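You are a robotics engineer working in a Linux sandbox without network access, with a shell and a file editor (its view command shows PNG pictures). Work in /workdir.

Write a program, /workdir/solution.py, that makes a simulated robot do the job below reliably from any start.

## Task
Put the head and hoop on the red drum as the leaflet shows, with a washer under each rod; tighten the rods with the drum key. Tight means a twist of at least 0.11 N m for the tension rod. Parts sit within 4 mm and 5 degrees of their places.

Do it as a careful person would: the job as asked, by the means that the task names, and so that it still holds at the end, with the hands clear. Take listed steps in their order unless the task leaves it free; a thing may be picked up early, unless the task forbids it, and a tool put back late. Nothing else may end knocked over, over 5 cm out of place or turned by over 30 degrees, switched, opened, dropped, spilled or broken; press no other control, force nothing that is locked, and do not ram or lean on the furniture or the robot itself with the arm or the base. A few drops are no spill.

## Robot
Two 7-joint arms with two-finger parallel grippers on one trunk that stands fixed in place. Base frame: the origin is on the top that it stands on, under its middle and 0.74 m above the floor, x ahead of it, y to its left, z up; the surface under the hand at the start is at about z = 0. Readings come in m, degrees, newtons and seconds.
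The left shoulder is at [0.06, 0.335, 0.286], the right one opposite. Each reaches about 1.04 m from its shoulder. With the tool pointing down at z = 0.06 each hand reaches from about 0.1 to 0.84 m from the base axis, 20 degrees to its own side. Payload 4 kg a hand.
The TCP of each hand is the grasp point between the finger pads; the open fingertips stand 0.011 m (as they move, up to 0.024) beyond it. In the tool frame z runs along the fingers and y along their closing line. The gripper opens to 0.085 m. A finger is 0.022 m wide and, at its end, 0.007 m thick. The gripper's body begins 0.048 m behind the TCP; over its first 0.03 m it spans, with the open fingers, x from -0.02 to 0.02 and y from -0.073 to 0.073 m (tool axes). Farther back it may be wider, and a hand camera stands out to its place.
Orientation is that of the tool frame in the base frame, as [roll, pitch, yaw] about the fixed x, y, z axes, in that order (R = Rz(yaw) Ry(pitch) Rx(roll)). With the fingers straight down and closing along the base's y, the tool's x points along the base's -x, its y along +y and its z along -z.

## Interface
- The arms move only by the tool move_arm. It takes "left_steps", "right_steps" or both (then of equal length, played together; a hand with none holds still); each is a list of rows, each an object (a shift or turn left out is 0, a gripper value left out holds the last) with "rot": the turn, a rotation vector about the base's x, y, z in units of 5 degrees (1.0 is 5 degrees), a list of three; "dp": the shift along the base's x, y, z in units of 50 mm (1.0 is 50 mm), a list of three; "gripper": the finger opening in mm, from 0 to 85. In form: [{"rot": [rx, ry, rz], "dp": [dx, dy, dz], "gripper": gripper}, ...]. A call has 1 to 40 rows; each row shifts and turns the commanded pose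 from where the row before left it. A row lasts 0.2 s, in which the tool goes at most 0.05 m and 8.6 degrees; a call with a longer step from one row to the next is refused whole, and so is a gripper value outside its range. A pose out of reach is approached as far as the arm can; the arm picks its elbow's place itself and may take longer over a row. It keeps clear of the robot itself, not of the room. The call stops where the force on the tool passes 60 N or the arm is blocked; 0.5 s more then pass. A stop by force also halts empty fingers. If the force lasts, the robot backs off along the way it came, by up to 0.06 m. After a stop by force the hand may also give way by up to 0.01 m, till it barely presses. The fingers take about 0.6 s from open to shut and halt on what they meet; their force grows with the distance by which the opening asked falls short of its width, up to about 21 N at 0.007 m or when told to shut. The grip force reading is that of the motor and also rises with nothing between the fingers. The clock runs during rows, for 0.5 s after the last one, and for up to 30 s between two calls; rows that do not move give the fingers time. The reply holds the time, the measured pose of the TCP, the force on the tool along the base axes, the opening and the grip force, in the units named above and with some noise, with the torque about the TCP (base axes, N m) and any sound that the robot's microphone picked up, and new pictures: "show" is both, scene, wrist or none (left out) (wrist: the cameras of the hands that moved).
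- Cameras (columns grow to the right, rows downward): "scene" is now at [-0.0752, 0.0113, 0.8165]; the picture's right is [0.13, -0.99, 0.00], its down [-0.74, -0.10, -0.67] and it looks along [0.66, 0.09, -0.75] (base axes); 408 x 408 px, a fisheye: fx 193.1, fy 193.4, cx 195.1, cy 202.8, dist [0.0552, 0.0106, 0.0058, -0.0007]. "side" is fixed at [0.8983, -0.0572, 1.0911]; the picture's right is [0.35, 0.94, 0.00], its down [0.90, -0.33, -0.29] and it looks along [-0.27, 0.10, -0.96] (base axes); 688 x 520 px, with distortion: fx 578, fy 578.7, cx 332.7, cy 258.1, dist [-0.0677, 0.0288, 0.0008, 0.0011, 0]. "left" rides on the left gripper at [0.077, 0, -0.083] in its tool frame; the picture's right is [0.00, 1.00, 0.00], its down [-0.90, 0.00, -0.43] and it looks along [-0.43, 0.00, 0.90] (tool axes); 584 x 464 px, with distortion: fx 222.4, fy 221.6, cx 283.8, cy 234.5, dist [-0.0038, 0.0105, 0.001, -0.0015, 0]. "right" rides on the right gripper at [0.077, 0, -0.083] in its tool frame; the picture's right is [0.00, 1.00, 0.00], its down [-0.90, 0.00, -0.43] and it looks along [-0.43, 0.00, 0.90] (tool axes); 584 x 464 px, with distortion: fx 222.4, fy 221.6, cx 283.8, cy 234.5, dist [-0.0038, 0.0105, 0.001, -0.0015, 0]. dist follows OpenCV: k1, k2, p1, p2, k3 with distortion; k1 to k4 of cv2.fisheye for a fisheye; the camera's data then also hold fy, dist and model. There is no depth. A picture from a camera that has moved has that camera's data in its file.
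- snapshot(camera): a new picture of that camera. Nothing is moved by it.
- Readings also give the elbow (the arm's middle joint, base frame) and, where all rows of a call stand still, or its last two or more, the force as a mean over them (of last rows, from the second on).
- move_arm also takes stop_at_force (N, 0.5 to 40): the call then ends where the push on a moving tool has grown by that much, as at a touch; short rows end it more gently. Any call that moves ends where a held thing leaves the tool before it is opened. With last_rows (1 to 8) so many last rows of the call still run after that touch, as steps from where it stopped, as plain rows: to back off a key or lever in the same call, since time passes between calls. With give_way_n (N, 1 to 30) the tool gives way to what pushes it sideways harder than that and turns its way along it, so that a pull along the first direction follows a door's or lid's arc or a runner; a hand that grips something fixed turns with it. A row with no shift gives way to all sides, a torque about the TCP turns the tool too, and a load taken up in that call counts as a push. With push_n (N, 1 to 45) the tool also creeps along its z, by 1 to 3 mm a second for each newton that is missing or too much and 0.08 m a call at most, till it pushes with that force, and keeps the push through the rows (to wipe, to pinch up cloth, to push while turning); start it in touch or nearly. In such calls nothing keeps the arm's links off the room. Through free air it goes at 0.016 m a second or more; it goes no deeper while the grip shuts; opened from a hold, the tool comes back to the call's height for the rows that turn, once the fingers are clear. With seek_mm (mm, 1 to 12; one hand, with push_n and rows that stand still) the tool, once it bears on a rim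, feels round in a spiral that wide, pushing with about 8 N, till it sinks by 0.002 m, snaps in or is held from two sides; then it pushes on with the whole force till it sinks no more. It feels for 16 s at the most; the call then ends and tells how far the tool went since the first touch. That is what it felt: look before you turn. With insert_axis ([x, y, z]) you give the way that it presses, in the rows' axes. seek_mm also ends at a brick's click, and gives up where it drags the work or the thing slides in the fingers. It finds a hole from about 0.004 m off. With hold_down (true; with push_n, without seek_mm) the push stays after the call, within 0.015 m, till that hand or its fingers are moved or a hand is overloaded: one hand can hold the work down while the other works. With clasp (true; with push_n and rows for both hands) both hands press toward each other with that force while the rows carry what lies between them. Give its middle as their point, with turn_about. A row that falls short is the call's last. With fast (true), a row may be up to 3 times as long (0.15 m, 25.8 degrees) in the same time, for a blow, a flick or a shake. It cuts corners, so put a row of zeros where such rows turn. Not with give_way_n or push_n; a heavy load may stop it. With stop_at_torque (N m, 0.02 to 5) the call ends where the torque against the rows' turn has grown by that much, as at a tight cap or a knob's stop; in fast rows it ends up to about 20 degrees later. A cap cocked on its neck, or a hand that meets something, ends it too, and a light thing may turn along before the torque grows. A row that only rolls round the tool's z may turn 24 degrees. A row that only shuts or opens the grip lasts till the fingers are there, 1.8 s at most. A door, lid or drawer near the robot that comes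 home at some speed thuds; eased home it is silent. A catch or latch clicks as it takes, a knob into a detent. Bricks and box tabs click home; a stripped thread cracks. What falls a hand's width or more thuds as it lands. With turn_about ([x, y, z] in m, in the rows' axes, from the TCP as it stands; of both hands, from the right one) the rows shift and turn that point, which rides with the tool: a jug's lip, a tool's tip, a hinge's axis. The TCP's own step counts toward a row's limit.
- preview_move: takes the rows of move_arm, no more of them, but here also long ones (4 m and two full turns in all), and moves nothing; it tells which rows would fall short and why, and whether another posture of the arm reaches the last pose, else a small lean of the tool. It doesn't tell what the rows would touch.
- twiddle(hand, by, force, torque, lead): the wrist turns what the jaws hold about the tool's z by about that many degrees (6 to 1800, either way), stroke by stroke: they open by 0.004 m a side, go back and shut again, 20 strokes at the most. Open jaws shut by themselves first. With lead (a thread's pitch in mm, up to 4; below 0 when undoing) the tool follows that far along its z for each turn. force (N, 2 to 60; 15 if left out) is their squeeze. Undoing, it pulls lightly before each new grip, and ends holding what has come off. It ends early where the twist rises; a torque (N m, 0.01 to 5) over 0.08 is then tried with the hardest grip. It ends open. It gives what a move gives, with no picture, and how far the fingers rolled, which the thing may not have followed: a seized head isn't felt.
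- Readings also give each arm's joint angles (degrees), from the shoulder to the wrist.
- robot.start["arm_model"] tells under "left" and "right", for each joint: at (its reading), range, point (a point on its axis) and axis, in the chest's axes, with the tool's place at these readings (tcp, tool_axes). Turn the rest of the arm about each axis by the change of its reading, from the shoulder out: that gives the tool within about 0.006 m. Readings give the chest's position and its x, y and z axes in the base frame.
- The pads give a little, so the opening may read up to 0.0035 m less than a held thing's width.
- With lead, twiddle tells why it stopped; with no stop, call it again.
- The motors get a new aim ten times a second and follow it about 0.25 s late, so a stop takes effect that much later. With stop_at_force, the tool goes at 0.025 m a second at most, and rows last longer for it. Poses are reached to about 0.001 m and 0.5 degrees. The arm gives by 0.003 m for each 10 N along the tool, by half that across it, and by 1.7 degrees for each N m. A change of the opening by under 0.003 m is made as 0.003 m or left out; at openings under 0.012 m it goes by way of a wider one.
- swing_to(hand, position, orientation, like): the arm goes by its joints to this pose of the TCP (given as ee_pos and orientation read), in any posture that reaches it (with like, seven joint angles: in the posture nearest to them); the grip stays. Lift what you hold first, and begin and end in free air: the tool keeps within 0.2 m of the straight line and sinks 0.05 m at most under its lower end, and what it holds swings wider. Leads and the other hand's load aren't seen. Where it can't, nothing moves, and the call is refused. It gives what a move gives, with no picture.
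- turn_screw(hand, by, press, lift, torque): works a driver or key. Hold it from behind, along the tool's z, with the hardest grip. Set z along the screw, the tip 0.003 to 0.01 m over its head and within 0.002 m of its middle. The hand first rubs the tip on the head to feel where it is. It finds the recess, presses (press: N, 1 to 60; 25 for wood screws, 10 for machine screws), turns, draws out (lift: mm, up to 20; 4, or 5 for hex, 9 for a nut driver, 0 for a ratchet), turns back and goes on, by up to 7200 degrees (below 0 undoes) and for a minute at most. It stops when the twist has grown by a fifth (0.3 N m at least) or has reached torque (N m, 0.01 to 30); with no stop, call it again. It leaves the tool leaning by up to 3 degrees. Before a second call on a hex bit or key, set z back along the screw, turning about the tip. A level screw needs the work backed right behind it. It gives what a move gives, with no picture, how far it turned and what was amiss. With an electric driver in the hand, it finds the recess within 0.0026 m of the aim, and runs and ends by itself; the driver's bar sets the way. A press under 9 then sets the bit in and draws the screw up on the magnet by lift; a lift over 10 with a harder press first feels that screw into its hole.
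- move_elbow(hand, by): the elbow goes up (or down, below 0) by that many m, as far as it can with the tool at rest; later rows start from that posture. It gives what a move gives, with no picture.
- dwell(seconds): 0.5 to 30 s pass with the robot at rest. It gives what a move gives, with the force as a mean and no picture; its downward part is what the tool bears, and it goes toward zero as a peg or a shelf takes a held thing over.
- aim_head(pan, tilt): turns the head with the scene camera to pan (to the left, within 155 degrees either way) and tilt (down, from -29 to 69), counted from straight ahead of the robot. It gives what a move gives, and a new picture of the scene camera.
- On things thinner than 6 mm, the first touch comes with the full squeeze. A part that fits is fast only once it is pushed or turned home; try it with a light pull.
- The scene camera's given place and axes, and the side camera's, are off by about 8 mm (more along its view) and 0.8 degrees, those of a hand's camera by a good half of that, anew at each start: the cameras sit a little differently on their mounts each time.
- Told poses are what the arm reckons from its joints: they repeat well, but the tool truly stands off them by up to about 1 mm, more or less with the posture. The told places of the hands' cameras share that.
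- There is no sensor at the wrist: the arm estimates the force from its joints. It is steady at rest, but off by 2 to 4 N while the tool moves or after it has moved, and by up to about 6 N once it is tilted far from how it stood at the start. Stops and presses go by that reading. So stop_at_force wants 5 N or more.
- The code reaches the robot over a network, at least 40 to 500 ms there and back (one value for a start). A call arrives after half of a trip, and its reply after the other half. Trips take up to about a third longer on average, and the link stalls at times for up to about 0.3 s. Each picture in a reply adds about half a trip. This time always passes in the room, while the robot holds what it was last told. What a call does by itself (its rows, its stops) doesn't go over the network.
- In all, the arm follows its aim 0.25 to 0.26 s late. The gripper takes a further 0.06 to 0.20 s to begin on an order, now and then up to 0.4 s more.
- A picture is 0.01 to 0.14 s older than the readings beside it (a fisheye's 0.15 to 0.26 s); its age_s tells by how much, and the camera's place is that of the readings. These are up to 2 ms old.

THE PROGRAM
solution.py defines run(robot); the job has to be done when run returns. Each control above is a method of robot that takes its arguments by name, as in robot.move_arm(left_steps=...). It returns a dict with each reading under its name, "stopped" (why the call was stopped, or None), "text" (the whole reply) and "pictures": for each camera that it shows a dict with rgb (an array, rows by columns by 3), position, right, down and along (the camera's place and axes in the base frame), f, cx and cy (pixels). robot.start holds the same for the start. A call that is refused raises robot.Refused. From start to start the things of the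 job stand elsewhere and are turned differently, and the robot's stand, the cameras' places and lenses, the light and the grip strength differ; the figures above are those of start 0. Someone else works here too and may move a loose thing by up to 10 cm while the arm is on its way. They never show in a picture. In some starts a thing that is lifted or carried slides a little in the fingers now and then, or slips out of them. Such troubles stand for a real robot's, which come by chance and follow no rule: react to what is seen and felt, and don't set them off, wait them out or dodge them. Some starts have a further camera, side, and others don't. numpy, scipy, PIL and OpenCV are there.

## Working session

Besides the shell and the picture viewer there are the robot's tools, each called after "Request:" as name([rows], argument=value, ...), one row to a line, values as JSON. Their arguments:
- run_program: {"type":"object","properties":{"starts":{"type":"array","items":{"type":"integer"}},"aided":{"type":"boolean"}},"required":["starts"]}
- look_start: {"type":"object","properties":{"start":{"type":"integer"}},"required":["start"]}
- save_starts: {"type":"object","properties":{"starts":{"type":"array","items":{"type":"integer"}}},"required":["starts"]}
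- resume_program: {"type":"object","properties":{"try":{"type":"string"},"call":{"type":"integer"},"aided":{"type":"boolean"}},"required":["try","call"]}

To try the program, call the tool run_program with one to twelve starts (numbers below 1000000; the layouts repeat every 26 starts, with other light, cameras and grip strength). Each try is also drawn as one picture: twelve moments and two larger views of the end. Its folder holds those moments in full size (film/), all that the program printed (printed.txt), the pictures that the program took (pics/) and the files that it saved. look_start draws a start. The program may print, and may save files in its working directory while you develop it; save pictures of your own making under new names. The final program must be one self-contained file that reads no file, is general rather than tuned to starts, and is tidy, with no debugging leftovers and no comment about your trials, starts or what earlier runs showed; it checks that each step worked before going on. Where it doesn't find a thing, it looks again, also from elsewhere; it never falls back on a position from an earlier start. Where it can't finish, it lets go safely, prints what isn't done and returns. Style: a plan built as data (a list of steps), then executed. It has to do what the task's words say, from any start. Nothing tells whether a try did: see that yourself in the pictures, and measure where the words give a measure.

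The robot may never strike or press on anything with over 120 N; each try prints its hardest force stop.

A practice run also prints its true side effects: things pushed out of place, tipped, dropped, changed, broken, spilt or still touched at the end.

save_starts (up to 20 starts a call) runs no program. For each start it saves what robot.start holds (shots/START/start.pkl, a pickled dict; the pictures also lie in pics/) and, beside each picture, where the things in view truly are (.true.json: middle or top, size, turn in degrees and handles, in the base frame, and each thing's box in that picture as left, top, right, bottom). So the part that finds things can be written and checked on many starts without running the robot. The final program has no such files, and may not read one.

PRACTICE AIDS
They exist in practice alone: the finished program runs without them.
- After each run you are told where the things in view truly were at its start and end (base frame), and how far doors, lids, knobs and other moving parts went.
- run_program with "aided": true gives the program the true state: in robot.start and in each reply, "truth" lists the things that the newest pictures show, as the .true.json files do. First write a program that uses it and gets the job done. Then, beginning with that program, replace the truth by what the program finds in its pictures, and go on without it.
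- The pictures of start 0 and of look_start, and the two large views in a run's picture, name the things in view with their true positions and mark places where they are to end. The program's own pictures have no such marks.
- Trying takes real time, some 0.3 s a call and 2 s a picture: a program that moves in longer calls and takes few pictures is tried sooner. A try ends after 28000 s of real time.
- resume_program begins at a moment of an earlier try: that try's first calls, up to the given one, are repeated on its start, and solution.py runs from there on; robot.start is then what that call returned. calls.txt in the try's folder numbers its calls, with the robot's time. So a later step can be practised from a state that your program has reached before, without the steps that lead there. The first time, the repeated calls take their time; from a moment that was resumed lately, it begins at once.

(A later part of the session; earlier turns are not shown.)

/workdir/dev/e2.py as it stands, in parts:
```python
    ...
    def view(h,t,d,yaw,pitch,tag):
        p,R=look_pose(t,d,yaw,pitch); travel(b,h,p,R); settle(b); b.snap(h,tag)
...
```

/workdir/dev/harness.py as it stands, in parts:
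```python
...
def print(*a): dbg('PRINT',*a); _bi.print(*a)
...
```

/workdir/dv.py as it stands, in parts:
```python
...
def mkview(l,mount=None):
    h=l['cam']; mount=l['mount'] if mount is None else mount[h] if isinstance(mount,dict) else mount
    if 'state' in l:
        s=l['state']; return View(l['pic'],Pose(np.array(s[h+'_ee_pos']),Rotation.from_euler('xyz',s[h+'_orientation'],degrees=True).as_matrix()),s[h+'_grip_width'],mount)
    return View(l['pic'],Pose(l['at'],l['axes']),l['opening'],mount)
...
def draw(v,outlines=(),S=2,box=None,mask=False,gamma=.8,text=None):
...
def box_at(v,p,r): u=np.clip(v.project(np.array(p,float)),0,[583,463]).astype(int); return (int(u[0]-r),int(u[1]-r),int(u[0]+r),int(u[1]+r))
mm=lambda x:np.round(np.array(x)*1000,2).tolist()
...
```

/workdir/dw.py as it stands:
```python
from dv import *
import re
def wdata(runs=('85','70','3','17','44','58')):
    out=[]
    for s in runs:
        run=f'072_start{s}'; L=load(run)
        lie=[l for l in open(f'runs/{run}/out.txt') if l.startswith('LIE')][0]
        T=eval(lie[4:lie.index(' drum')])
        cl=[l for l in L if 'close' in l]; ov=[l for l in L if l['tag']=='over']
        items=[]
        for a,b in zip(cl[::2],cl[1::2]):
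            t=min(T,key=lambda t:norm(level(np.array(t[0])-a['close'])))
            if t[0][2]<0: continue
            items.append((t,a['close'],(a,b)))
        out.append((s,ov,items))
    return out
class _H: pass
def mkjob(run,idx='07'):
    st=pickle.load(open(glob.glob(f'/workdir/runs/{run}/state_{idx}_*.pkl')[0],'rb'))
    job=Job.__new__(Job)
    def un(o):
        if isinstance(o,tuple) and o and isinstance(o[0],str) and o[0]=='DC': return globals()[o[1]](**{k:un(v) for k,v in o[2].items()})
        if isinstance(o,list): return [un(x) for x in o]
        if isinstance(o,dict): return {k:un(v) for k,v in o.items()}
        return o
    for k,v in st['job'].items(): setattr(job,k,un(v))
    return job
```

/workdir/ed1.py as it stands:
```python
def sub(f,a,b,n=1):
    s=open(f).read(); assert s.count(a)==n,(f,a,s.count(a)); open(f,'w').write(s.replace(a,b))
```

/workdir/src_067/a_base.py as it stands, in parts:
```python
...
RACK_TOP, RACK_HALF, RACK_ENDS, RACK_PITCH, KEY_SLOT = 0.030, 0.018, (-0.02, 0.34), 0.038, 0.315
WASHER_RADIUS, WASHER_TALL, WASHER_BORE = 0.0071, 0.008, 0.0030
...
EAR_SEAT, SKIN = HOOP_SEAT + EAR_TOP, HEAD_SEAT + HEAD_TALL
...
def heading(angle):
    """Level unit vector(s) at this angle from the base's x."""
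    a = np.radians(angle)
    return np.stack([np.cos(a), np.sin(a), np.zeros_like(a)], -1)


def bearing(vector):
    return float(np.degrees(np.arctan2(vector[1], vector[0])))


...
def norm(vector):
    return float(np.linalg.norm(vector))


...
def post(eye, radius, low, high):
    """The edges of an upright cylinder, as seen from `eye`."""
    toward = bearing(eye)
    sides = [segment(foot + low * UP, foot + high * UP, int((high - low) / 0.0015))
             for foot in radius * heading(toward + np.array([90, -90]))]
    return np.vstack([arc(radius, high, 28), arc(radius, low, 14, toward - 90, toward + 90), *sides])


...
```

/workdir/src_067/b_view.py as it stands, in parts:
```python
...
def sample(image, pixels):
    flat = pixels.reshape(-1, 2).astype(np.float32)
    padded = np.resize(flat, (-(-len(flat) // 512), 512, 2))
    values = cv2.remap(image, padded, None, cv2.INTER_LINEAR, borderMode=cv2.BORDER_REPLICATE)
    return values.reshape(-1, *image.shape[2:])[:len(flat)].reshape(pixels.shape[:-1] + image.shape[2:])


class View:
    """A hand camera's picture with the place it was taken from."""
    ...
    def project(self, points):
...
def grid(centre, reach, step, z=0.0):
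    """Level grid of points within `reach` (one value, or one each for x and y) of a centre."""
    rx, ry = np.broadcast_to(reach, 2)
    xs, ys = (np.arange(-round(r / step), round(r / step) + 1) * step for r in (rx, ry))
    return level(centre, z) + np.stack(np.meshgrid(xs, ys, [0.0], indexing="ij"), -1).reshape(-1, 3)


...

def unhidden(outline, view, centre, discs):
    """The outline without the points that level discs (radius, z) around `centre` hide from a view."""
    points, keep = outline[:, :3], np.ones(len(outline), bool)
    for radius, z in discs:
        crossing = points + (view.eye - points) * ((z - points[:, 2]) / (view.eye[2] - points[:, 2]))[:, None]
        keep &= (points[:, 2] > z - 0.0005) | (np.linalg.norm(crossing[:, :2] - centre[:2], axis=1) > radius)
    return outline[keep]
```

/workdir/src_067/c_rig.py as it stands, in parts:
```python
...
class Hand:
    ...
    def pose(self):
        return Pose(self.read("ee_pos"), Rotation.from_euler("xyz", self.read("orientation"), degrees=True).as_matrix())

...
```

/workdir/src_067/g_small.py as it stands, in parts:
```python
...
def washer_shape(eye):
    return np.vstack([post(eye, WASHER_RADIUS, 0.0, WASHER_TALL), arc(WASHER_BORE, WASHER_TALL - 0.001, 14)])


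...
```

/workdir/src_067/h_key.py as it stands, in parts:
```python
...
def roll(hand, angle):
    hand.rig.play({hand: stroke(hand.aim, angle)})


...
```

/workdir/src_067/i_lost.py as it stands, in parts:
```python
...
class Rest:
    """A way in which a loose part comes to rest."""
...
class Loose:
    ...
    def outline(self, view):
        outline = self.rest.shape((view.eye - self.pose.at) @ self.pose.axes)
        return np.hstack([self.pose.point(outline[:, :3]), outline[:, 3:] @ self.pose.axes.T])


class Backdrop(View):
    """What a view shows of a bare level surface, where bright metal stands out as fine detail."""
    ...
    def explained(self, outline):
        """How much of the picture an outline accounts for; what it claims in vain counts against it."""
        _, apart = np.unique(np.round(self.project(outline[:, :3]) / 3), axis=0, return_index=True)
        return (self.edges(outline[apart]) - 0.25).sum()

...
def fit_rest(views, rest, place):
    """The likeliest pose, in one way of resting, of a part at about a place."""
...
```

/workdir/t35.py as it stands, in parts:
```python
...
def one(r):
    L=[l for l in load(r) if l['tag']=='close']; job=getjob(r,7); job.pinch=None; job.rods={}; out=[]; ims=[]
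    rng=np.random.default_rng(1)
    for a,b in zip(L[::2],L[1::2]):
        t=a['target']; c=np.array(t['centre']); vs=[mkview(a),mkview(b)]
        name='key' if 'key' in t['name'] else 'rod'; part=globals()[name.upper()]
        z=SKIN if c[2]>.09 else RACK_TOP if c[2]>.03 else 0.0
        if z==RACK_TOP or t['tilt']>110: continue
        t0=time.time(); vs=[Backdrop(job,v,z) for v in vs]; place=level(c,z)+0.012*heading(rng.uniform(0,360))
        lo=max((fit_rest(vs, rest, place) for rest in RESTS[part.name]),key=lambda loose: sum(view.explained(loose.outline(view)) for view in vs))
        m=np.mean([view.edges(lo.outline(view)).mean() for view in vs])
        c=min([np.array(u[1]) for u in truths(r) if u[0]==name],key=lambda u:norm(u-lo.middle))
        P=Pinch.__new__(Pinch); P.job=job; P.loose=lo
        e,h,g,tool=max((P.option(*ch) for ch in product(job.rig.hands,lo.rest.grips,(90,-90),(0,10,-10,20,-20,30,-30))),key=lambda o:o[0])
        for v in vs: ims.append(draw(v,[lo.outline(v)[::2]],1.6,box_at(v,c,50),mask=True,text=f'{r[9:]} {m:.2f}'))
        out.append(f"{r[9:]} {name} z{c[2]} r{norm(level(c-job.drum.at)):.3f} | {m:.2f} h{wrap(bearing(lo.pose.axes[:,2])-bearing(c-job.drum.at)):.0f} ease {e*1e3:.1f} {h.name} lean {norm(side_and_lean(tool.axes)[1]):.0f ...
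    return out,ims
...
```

View /workdir/v/a.png

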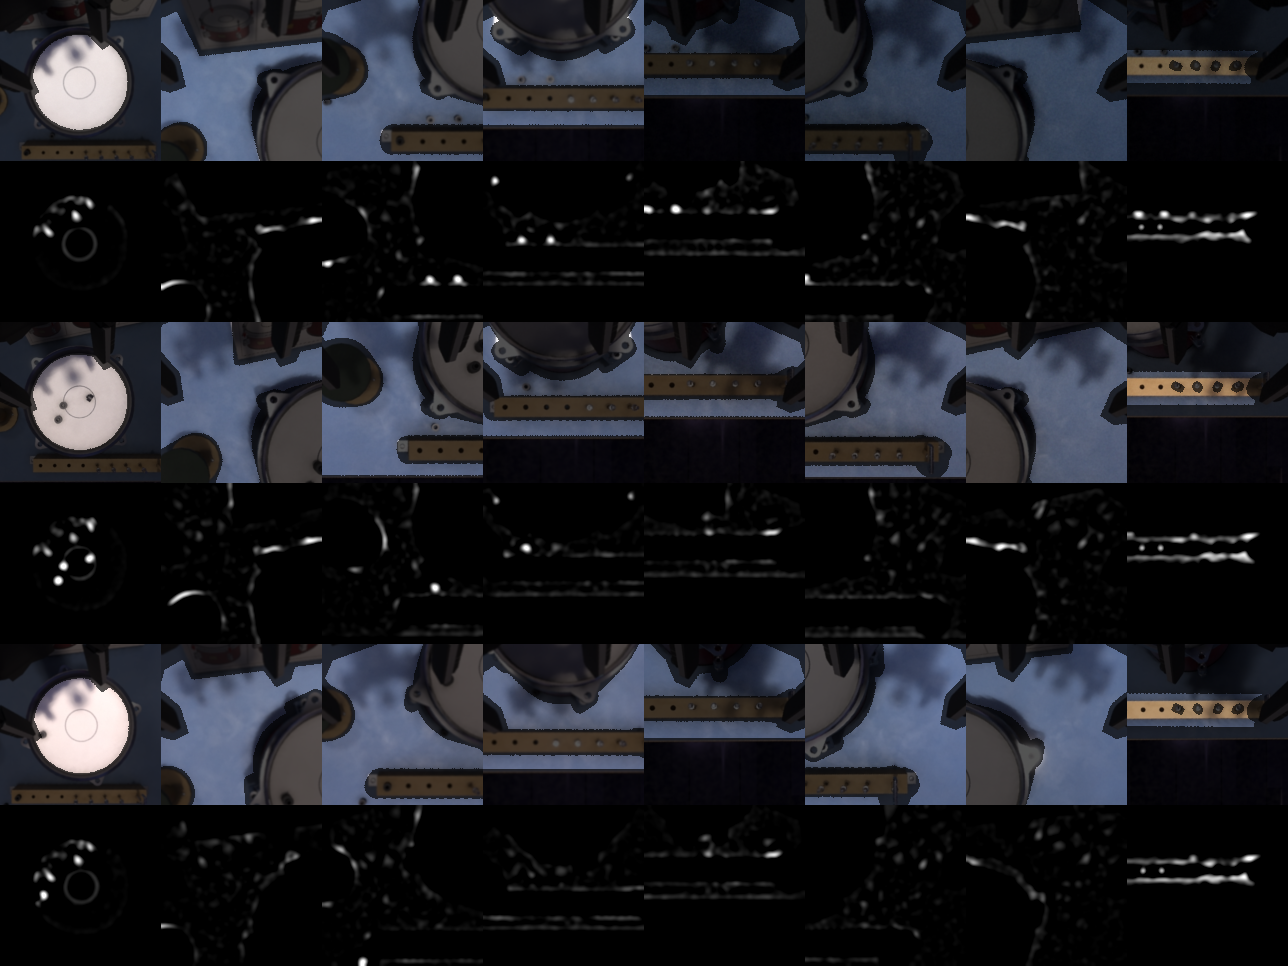

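```bash
cd /workdir && cat > tw2.py <<'E'
from dw import *
import sys
def blots(self,n=3,wc=3.0,R=0.013):
    points=grid(self.eye,0.16,0.002,self.floor+0.006)
    px=self.project(points)
    rgb=sample(self.picture['rgb'],px).reshape(161,161,3)
    free=sample(self.open_sight,px).reshape(161,161)
    tone=cv2.GaussianBlur(np.log(cv2.medianBlur(rgb,5)+20.0),(0,0),0.8)
    tone=tone*wc-(wc-1)*tone.mean(2,keepdims=True)
    D=[np.linalg.norm(tone-np.roll(tone,np.round(R/0.002*heading(a)[:2]).astype(int),(0,1)),axis=2) for a in range(0,360,30)]
    busy=(np.min(D,0)*free).ravel(); found=[]
    im=busy.reshape(161,161).copy()
    while len(found)<n:
        found.append((busy.max(),points[busy.argmax()]))
        busy[np.linalg.norm(points-found[-1][1],axis=1)<0.02]=-1
    return found,im,rgb,free
if __name__=='__main__':
  for s,ov,items in wdata():
    job=mkjob(f'072_start{s}'); T=[np.array(t[0][0]) for t in items]
    print('==',s,[mm(t) for t in T]); row_=[]
    for i,l in enumerate(ov+[ov[4],ov[3],ov[2]]):
        floor=SKIN if i==0 else RACK_TOP if i>=7 else 0.0
        b=Backdrop(job,mkview(l),floor)
        f,im,rgb,free=blots(b,4)
        def tag(p):
            d=min(norm(t-p) for t in T); return '*' if d<0.01 else ' '
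        print('  ',i,' '.join(f'{v:.2f}{tag(p)}({p[0]:.3f},{p[1]:.3f})' for v,p in f if v>0.2))
E
python3 tw2.py
```

```text
== 85 [[624.0, -320.0, 6.0], [659.0, -114.0, 6.0], [690.0, -174.0, 36.0], [659.0, -57.0, 6.0]]
   0 0.46 (0.424,-0.018) 0.43 (0.448,-0.044) 0.40 (0.436,0.030) 0.39 (0.414,-0.054)
   1 0.34 (0.376,-0.018) 0.34 (0.376,-0.066) 0.31 (0.462,-0.154) 0.28 (0.404,-0.136)
   2 0.80*(0.624,-0.319) 0.46*(0.658,-0.059) 0.42*(0.662,-0.117) 0.35 (0.682,-0.211)
   3 0.32*(0.660,-0.059) 0.30 (0.538,0.099) 0.29 (0.536,-0.173) 0.28*(0.660,-0.117)
   4 0.85*(0.661,-0.108) 0.73*(0.659,-0.054) 0.21 (0.667,0.012) 0.20 (0.665,0.060)
   5 0.54*(0.655,-0.052) 0.32 (0.431,0.064) 0.22 (0.681,0.190) 0.21 (0.575,0.064)
   6 0.33 (0.381,-0.055) 0.32 (0.281,0.175) 0.31 (0.375,-0.003) 0.30 (0.399,0.009)
   7 0.92 (0.667,-0.096) 0.76 (0.695,-0.090) 0.72 (0.665,-0.044) 0.58 (0.693,-0.052)
   8 1.37*(0.692,-0.175) 0.75 (0.694,-0.131) 0.69 (0.694,-0.057) 0.63 (0.694,-0.095)
   9 1.26*(0.690,-0.175) 0.78 (0.682,-0.199) 0.74 (0.692,-0.135) 0.70 (0.692,-0.061)
== 70 [[515.0, -45.0, 109.0], [559.0, -107.0, 108.0], [531.0, -97.0, 108.0], [655.0, -136.0, 6.0]]
   0 1.58*(0.515,-0.045) 1.23*(0.559,-0.107) 1.17*(0.529,-0.097) 0.33 (0.443,-0.049)
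   1 0.40 (0.395,-0.045) 0.34 (0.289,-0.223) 0.29 (0.393,-0.097) 0.27 (0.423,-0.167)
   2 0.48*(0.656,-0.135) 0.28 (0.558,-0.239) 0.24 (0.684,-0.211) 0.21 (0.456,-0.175)
   3 0.72*(0.654,-0.136) 0.40 (0.554,0.074) 0.25 (0.554,-0.198)
   4 0.20 (0.665,0.061) 0.20 (0.605,0.045)
   5 0.29 (0.667,0.148) 0.27 (0.509,0.064)
   6 0.51 (0.417,-0.022) 0.42 (0.401,-0.088) 0.29 (0.409,0.020) 0.28 (0.395,-0.034)
   7 1.48 (0.695,-0.055) 1.00 (0.693,-0.091) 0.73 (0.665,-0.115) 0.30 (0.711,0.105)
   8 1.23 (0.694,-0.168) 1.06 (0.694,-0.130) 1.05 (0.694,-0.092) 1.04 (0.694,-0.056)
   9 1.33 (0.692,-0.059) 1.32 (0.692,-0.171) 1.31 (0.692,-0.095) 1.29 (0.692,-0.133)
== 3 [[694.0, -170.0, 33.0], [737.0, -222.0, 6.0], [522.0, -83.0, 108.0], [596.0, -59.0, 6.0]]
   0 1.36*(0.524,-0.083) 0.45 (0.450,-0.013) 0.37 (0.414,-0.025) 0.32 (0.424,0.009)
   1 0.53 (0.404,-0.089) 0.35 (0.390,-0.073) 0.31 (0.504,-0.297) 0.27 (0.366,-0.047)
   2 0.94*(0.739,-0.223) 0.27 (0.431,-0.107)
   3 
   4 0.20 (0.649,0.012)
   5 0.25 (0.667,0.150) 0.22 (0.497,0.114)
   6 0.44 (0.401,0.076) 0.37 (0.367,-0.020) 0.30 (0.373,0.020) 0.26 (0.511,0.114)
   7 1.49 (0.695,-0.090) 1.39 (0.695,-0.054) 0.30 (0.711,0.102) 0.24 (0.711,0.034)
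   8 0.83*(0.693,-0.165) 0.68 (0.693,-0.093) 0.64 (0.693,-0.131) 0.63 (0.693,-0.055)
   9 1.35*(0.693,-0.171) 0.75 (0.691,-0.133) 0.68 (0.681,-0.197) 0.66 (0.691,-0.057)
== 17 [[702.0, -440.0, 7.0], [552.0, -191.0, 7.0], [642.0, 12.0, 7.0], [686.0, -56.0, 36.0]]
   0 0.48 (0.404,-0.028) 0.41 (0.432,-0.052) 0.21 (0.400,-0.060) 0.20 (0.462,-0.106)
   1 1.46*(0.550,-0.191) 0.48 (0.376,-0.075) 0.31 (0.368,-0.125) 0.29 (0.446,-0.159)
   2 0.91*(0.552,-0.191)
   3 1.00*(0.552,-0.190) 0.82*(0.642,0.012)
   4 0.73*(0.642,0.014)
   5 1.09*(0.642,0.013) 0.27 (0.666,0.151) 0.21 (0.468,0.091)
   6 0.47 (0.363,-0.058) 0.38 (0.443,0.072) 0.31 (0.383,0.048) 0.30 (0.355,-0.018)
   7 1.38*(0.686,-0.056) 1.28 (0.694,-0.090) 0.31 (0.674,0.016) 0.26 (0.710,0.038)
   8 1.23 (0.694,-0.130) 1.23*(0.690,-0.058) 1.04 (0.694,-0.092) 0.99 (0.694,-0.166)
   9 1.31 (0.692,-0.133) 1.16*(0.688,-0.055) 1.08 (0.692,-0.095) 1.06 (0.692,-0.169)
== 44 [[649.0, -121.0, 7.0], [513.0, -133.0, 108.0], [502.0, 145.0, 6.0]]
   0 1.64*(0.512,-0.135) 0.42 (0.442,-0.047) 0.30 (0.472,-0.077) 0.29 (0.438,-0.083)
   1 0.39 (0.398,-0.045) 0.37 (0.294,-0.221) 0.34 (0.396,-0.099) 0.26 (0.534,-0.181)
   2 0.95*(0.650,-0.122) 0.24 (0.558,-0.238)
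   3 0.56*(0.649,-0.122) 0.36 (0.549,0.074)
   4 0.78*(0.648,-0.115) 0.23 (0.668,0.009) 0.21 (0.668,0.057)
   5 0.84*(0.502,0.145) 0.32 (0.668,0.149) 0.25 (0.508,0.065) 0.21 (0.588,0.037)
   6 0.94*(0.501,0.145) 0.50 (0.403,-0.085) 0.34 (0.393,-0.045) 0.33 (0.411,0.019)
   7 0.86 (0.694,-0.091) 0.74 (0.694,-0.055) 0.29 (0.712,0.103) 0.27 (0.682,0.095)
   8 1.27 (0.695,-0.168) 1.03 (0.695,-0.056) 1.01 (0.695,-0.130) 1.00 (0.695,-0.094)
   9 1.36 (0.694,-0.096) 1.20 (0.694,-0.170) 1.19 (0.694,-0.058) 1.13 (0.694,-0.132)
== 58 [[696.0, -141.0, 36.0], [647.0, -163.0, 6.0], [633.0, -77.0, 6.0]]
   0 0.44 (0.396,0.024) 0.34 (0.424,0.048) 0.28 (0.392,0.058) 0.25 (0.552,-0.030)
   1 0.57 (0.382,-0.043) 0.46 (0.354,0.053) 0.38 (0.440,-0.075) 0.25 (0.348,-0.027)
   2 0.79*(0.648,-0.163) 0.59*(0.632,-0.077) 0.29 (0.508,-0.077) 0.24 (0.466,-0.093)
   3 0.78*(0.632,-0.076) 0.22 (0.668,0.150)
   4 0.88*(0.634,-0.076)
   5 
   6 0.39 (0.376,0.118) 0.30 (0.352,0.070) 0.25 (0.410,0.164) 0.23 (0.404,0.138)
   7 0.90 (0.694,-0.054) 0.85 (0.694,-0.092) 0.51 (0.694,-0.126) 0.31 (0.682,0.096)
   8 1.07 (0.692,-0.128) 0.82 (0.692,-0.054) 0.80 (0.692,-0.092) 0.32 (0.666,0.136)
   9 1.09*(0.694,-0.139) 0.97 (0.692,-0.057) 0.77 (0.692,-0.169) 0.70 (0.692,-0.093)
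```

```bash
cd /workdir && cat ed1.py && cat > tw3.py <<'E'
from dw import *
WASHER_SLEEVE=(0.0037,0.003)
def whole_washer(eye):
    if eye[2] > 0.3 * norm(eye):
        return washer_shape(eye)
    flip, (radius, long) = np.array([1, -1, -1]), WASHER_SLEEVE
    upturned = [post(eye * flip, WASHER_RADIUS, -WASHER_TALL, 0.0), post(eye * flip, radius, 0.0, long)[::2]]
    return np.vstack(upturned) * np.tile(flip, 2)
R=[Rest(whole_washer,WASHER_TALL,(t,0,0),m,0.001,[]) for t,m in ((0,0.007),(41,0.0077),(90,0.0071),(180,0.004))]
class Plain(Backdrop):
    def edges(self,o,blur=0.7): return View.edges(self,o,blur)
if __name__=='__main__':
  ims=[]
  for s,ov,items in wdata():
    job=mkjob(f'072_start{s}')
    for t,place,ls in items:
        vs=[Plain(job,mkview(l),place[2]) for l in ls]
        t0=time.time()
        fs=[fit_rest(vs,r,place) for r in R]
        ex=[sum(v.explained(f.outline(v)) for v in vs) for f in fs]
        ms=[np.mean([v.edges(f.outline(v)).mean() for v in vs]) for f in fs]
        k=int(np.argmax(ex)); b=fs[k]
        print(s,t[:3],'->',b.rest.tilt[0],mm(b.middle-t[0])[:2],f'h{bearing(b.pose.axes[:,0]):.0f}','ex',np.round(ex,1),'m',np.round(ms,2),f'{time.time()-t0:.1f}s')
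        for v in vs: ims.append(draw(v,[b.outline(v)],S=4,box=box_at(v,t[0],20),gamma=.7,text=f'{s} t{t[2]} {b.rest.tilt[0]}',mask=True))
  while len(ims)%10: ims.append(ims[0]*0)
  cv2.imwrite('v/a.png',np.vstack([np.hstack(ims[i:i+10]) for i in range(0,len(ims),10)]))
E
python3 tw3.py
```

```text
def sub(f,a,b,n=1):
    s=open(f).read(); assert s.count(a)==n,(f,a,s.count(a)); open(f,'w').write(s.replace(a,b))
85 ([0.624, -0.32, 0.006], 61.0, 180) -> 180 [0.37, -2.06] h30 ex [12.4  9.1  0.2 13.8] m [0.5  0.39 0.17 0.54] 1.9s
85 ([0.659, -0.114, 0.006], 108.0, 0) -> 180 [1.63, -1.71] h152 ex [4.  2.9 0.2 6.8] m [0.33 0.28 0.23 0.38] 2.0s
85 ([0.69, -0.174, 0.036], 137.0, 180) -> 180 [0.81, -2.75] h-65 ex [12.3  8.   2.1 14.6] m [0.51 0.42 0.31 0.55] 2.3s
85 ([0.659, -0.057, 0.006], 74.0, 180) -> 180 [0.94, -2.21] h50 ex [ 7.9  1.5 -1.3  9.9] m [0.41 0.27 0.22 0.45] 2.2s
70 ([0.515, -0.045, 0.109], -34.0, 90) -> 0 [0.32, 0.67] h105 ex [ 9.1  3.  -0.1  7.8] m [0.4  0.3  0.2  0.34] 2.3s
70 ([0.559, -0.107, 0.108], 78.0, 180) -> 0 [0.76, 0.08] h22 ex [22.4 14.4  1.6 20.8] m [0.61 0.46 0.34 0.6 ] 2.2s
70 ([0.531, -0.097, 0.108], 1.0, 180) -> 180 [0.19, 0.15] h-19 ex [22.8 17.7  1.6 23.1] m [0.59 0.5  0.25 0.56] 2.1s
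70 ([0.655, -0.136, 0.006], 20.0, 0) -> 180 [0.08, 0.13] h-129 ex [ 5.7  3.4 -2.7  8.4] m [0.35 0.34 0.18 0.41] 2.0s
3 ([0.694, -0.17, 0.033], 87.0, 0) -> 180 [-0.36, -0.31] h63 ex [23.2 16.2  2.4 25.2] m [0.69 0.54 0.31 0.73] 2.0s
3 ([0.737, -0.222, 0.006], -141.0, 180) -> 180 [0.51, -0.92] h-161 ex [11.4  8.8 -1.4 13.9] m [0.46 0.39 0.16 0.52] 2.1s
3 ([0.522, -0.083, 0.108], -147.0, 180) -> 180 [-0.13, -0.18] h-12 ex [23.7 19.   3.7 30.2] m [0.63 0.54 0.2  0.7 ] 2.3s
3 ([0.596, -0.059, 0.006], 95.0, 41) -> 90 [14.97, -9.92] h54 ex [-8.7 -7.  -2.1 -7.7] m [0.11 0.08 0.2  0.1 ] 2.2s
17 ([0.702, -0.44, 0.007], 100.0, 90) -> 41 [0.86, -0.34] h-87 ex [5.5 6.  2.7 1.3] m [0.35 0.33 0.32 0.23] 2.1s
17 ([0.552, -0.191, 0.007], -89.0, 90) -> 0 [-0.93, -0.01] h173 ex [12.9  9.3  1.1 12.1] m [0.55 0.4  0.19 0.5 ] 2.2s
17 ([0.642, 0.012, 0.007], 42.0, 90) -> 180 [0.22, 0.09] h-2 ex [8.9 5.7 0.2 9.3] m [0.43 0.34 0.19 0.44] 2.3s
17 ([0.686, -0.056, 0.036], 91.0, 41) -> 41 [0.87, 0.44] h127 ex [11.5 21.5  4.8  9.1] m [0.42 0.62 0.44 0.39] 2.2s
44 ([0.649, -0.121, 0.007], 92.0, 90) -> 180 [1.07, 0.22] h78 ex [7.5 2.9 3.3 9.8] m [0.39 0.32 0.25 0.37] 2.1s
44 ([0.513, -0.133, 0.108], -25.0, 41) -> 41 [0.15, -1.09] h10 ex [11.1 30.9  5.7 10.2] m [0.42 0.7  0.28 0.37] 2.1s
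44 ([0.502, 0.145, 0.006], -4.0, 180) -> 180 [0.18, 0.34] h138 ex [12.5  9.6 -2.6 14.8] m [0.5  0.46 0.13 0.54] 2.2s
58 ([0.696, -0.141, 0.036], 100.0, 0) -> 180 [-0.86, -0.08] h121 ex [13.3 10.8  3.1 17.6] m [0.49 0.42 0.32 0.55] 2.1s
58 ([0.647, -0.163, 0.006], -161.0, 180) -> 0 [-0.11, 0.56] h84 ex [10.6  3.6 -1.6 10. ] m [0.4  0.31 0.14 0.42] 2.1s
58 ([0.633, -0.077, 0.006], 26.0, 0) -> 180 [-0.46, 0.85] h-25 ex [ 8.1  5.5 -1.6 11.2] m [0.37 0.37 0.13 0.44] 2.1s
```

View /workdir/v/a.png

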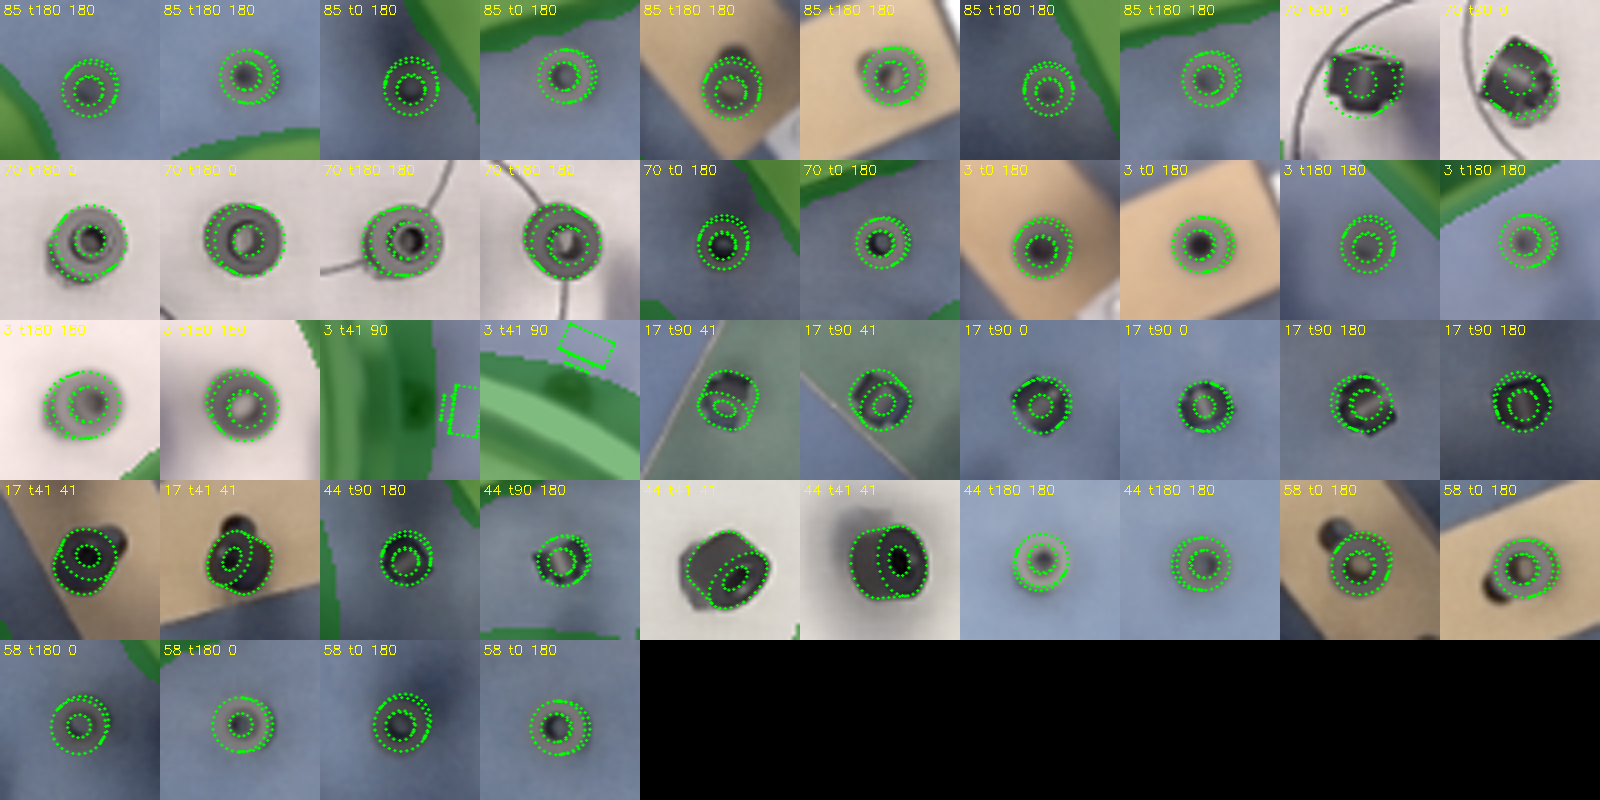

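```bash
cd /workdir && grep -n "unhidden" src/*.py && python3 - <<'E'
from ed1 import sub
import re
f='src/b_view.py'
sub(f,'''def unhidden(outline, view, centre, discs):
    """The outline without the points that level discs (radius, z) around `centre` hide from a view."""''','''def unhidden(outline, eye, centre, discs):
    """The outline without the points that level discs (radius, z) around `centre` hide from an eye."""''')
sub(f,"crossing = points + (view.eye - points) * ((z - points[:, 2]) / (view.eye[2] - points[:, 2]))[:, None]","crossing = points + (eye - points) * ((z - points[:, 2]) / (eye[2] - points[:, 2]))[:, None]")
E
```

```text
src/b_view.py:151:def unhidden(outline, view, centre, discs):
src/d_find.py:110:        return unhidden(placed(four, spot.at, values[0], spot.tilt), view, spot.at, discs)
```

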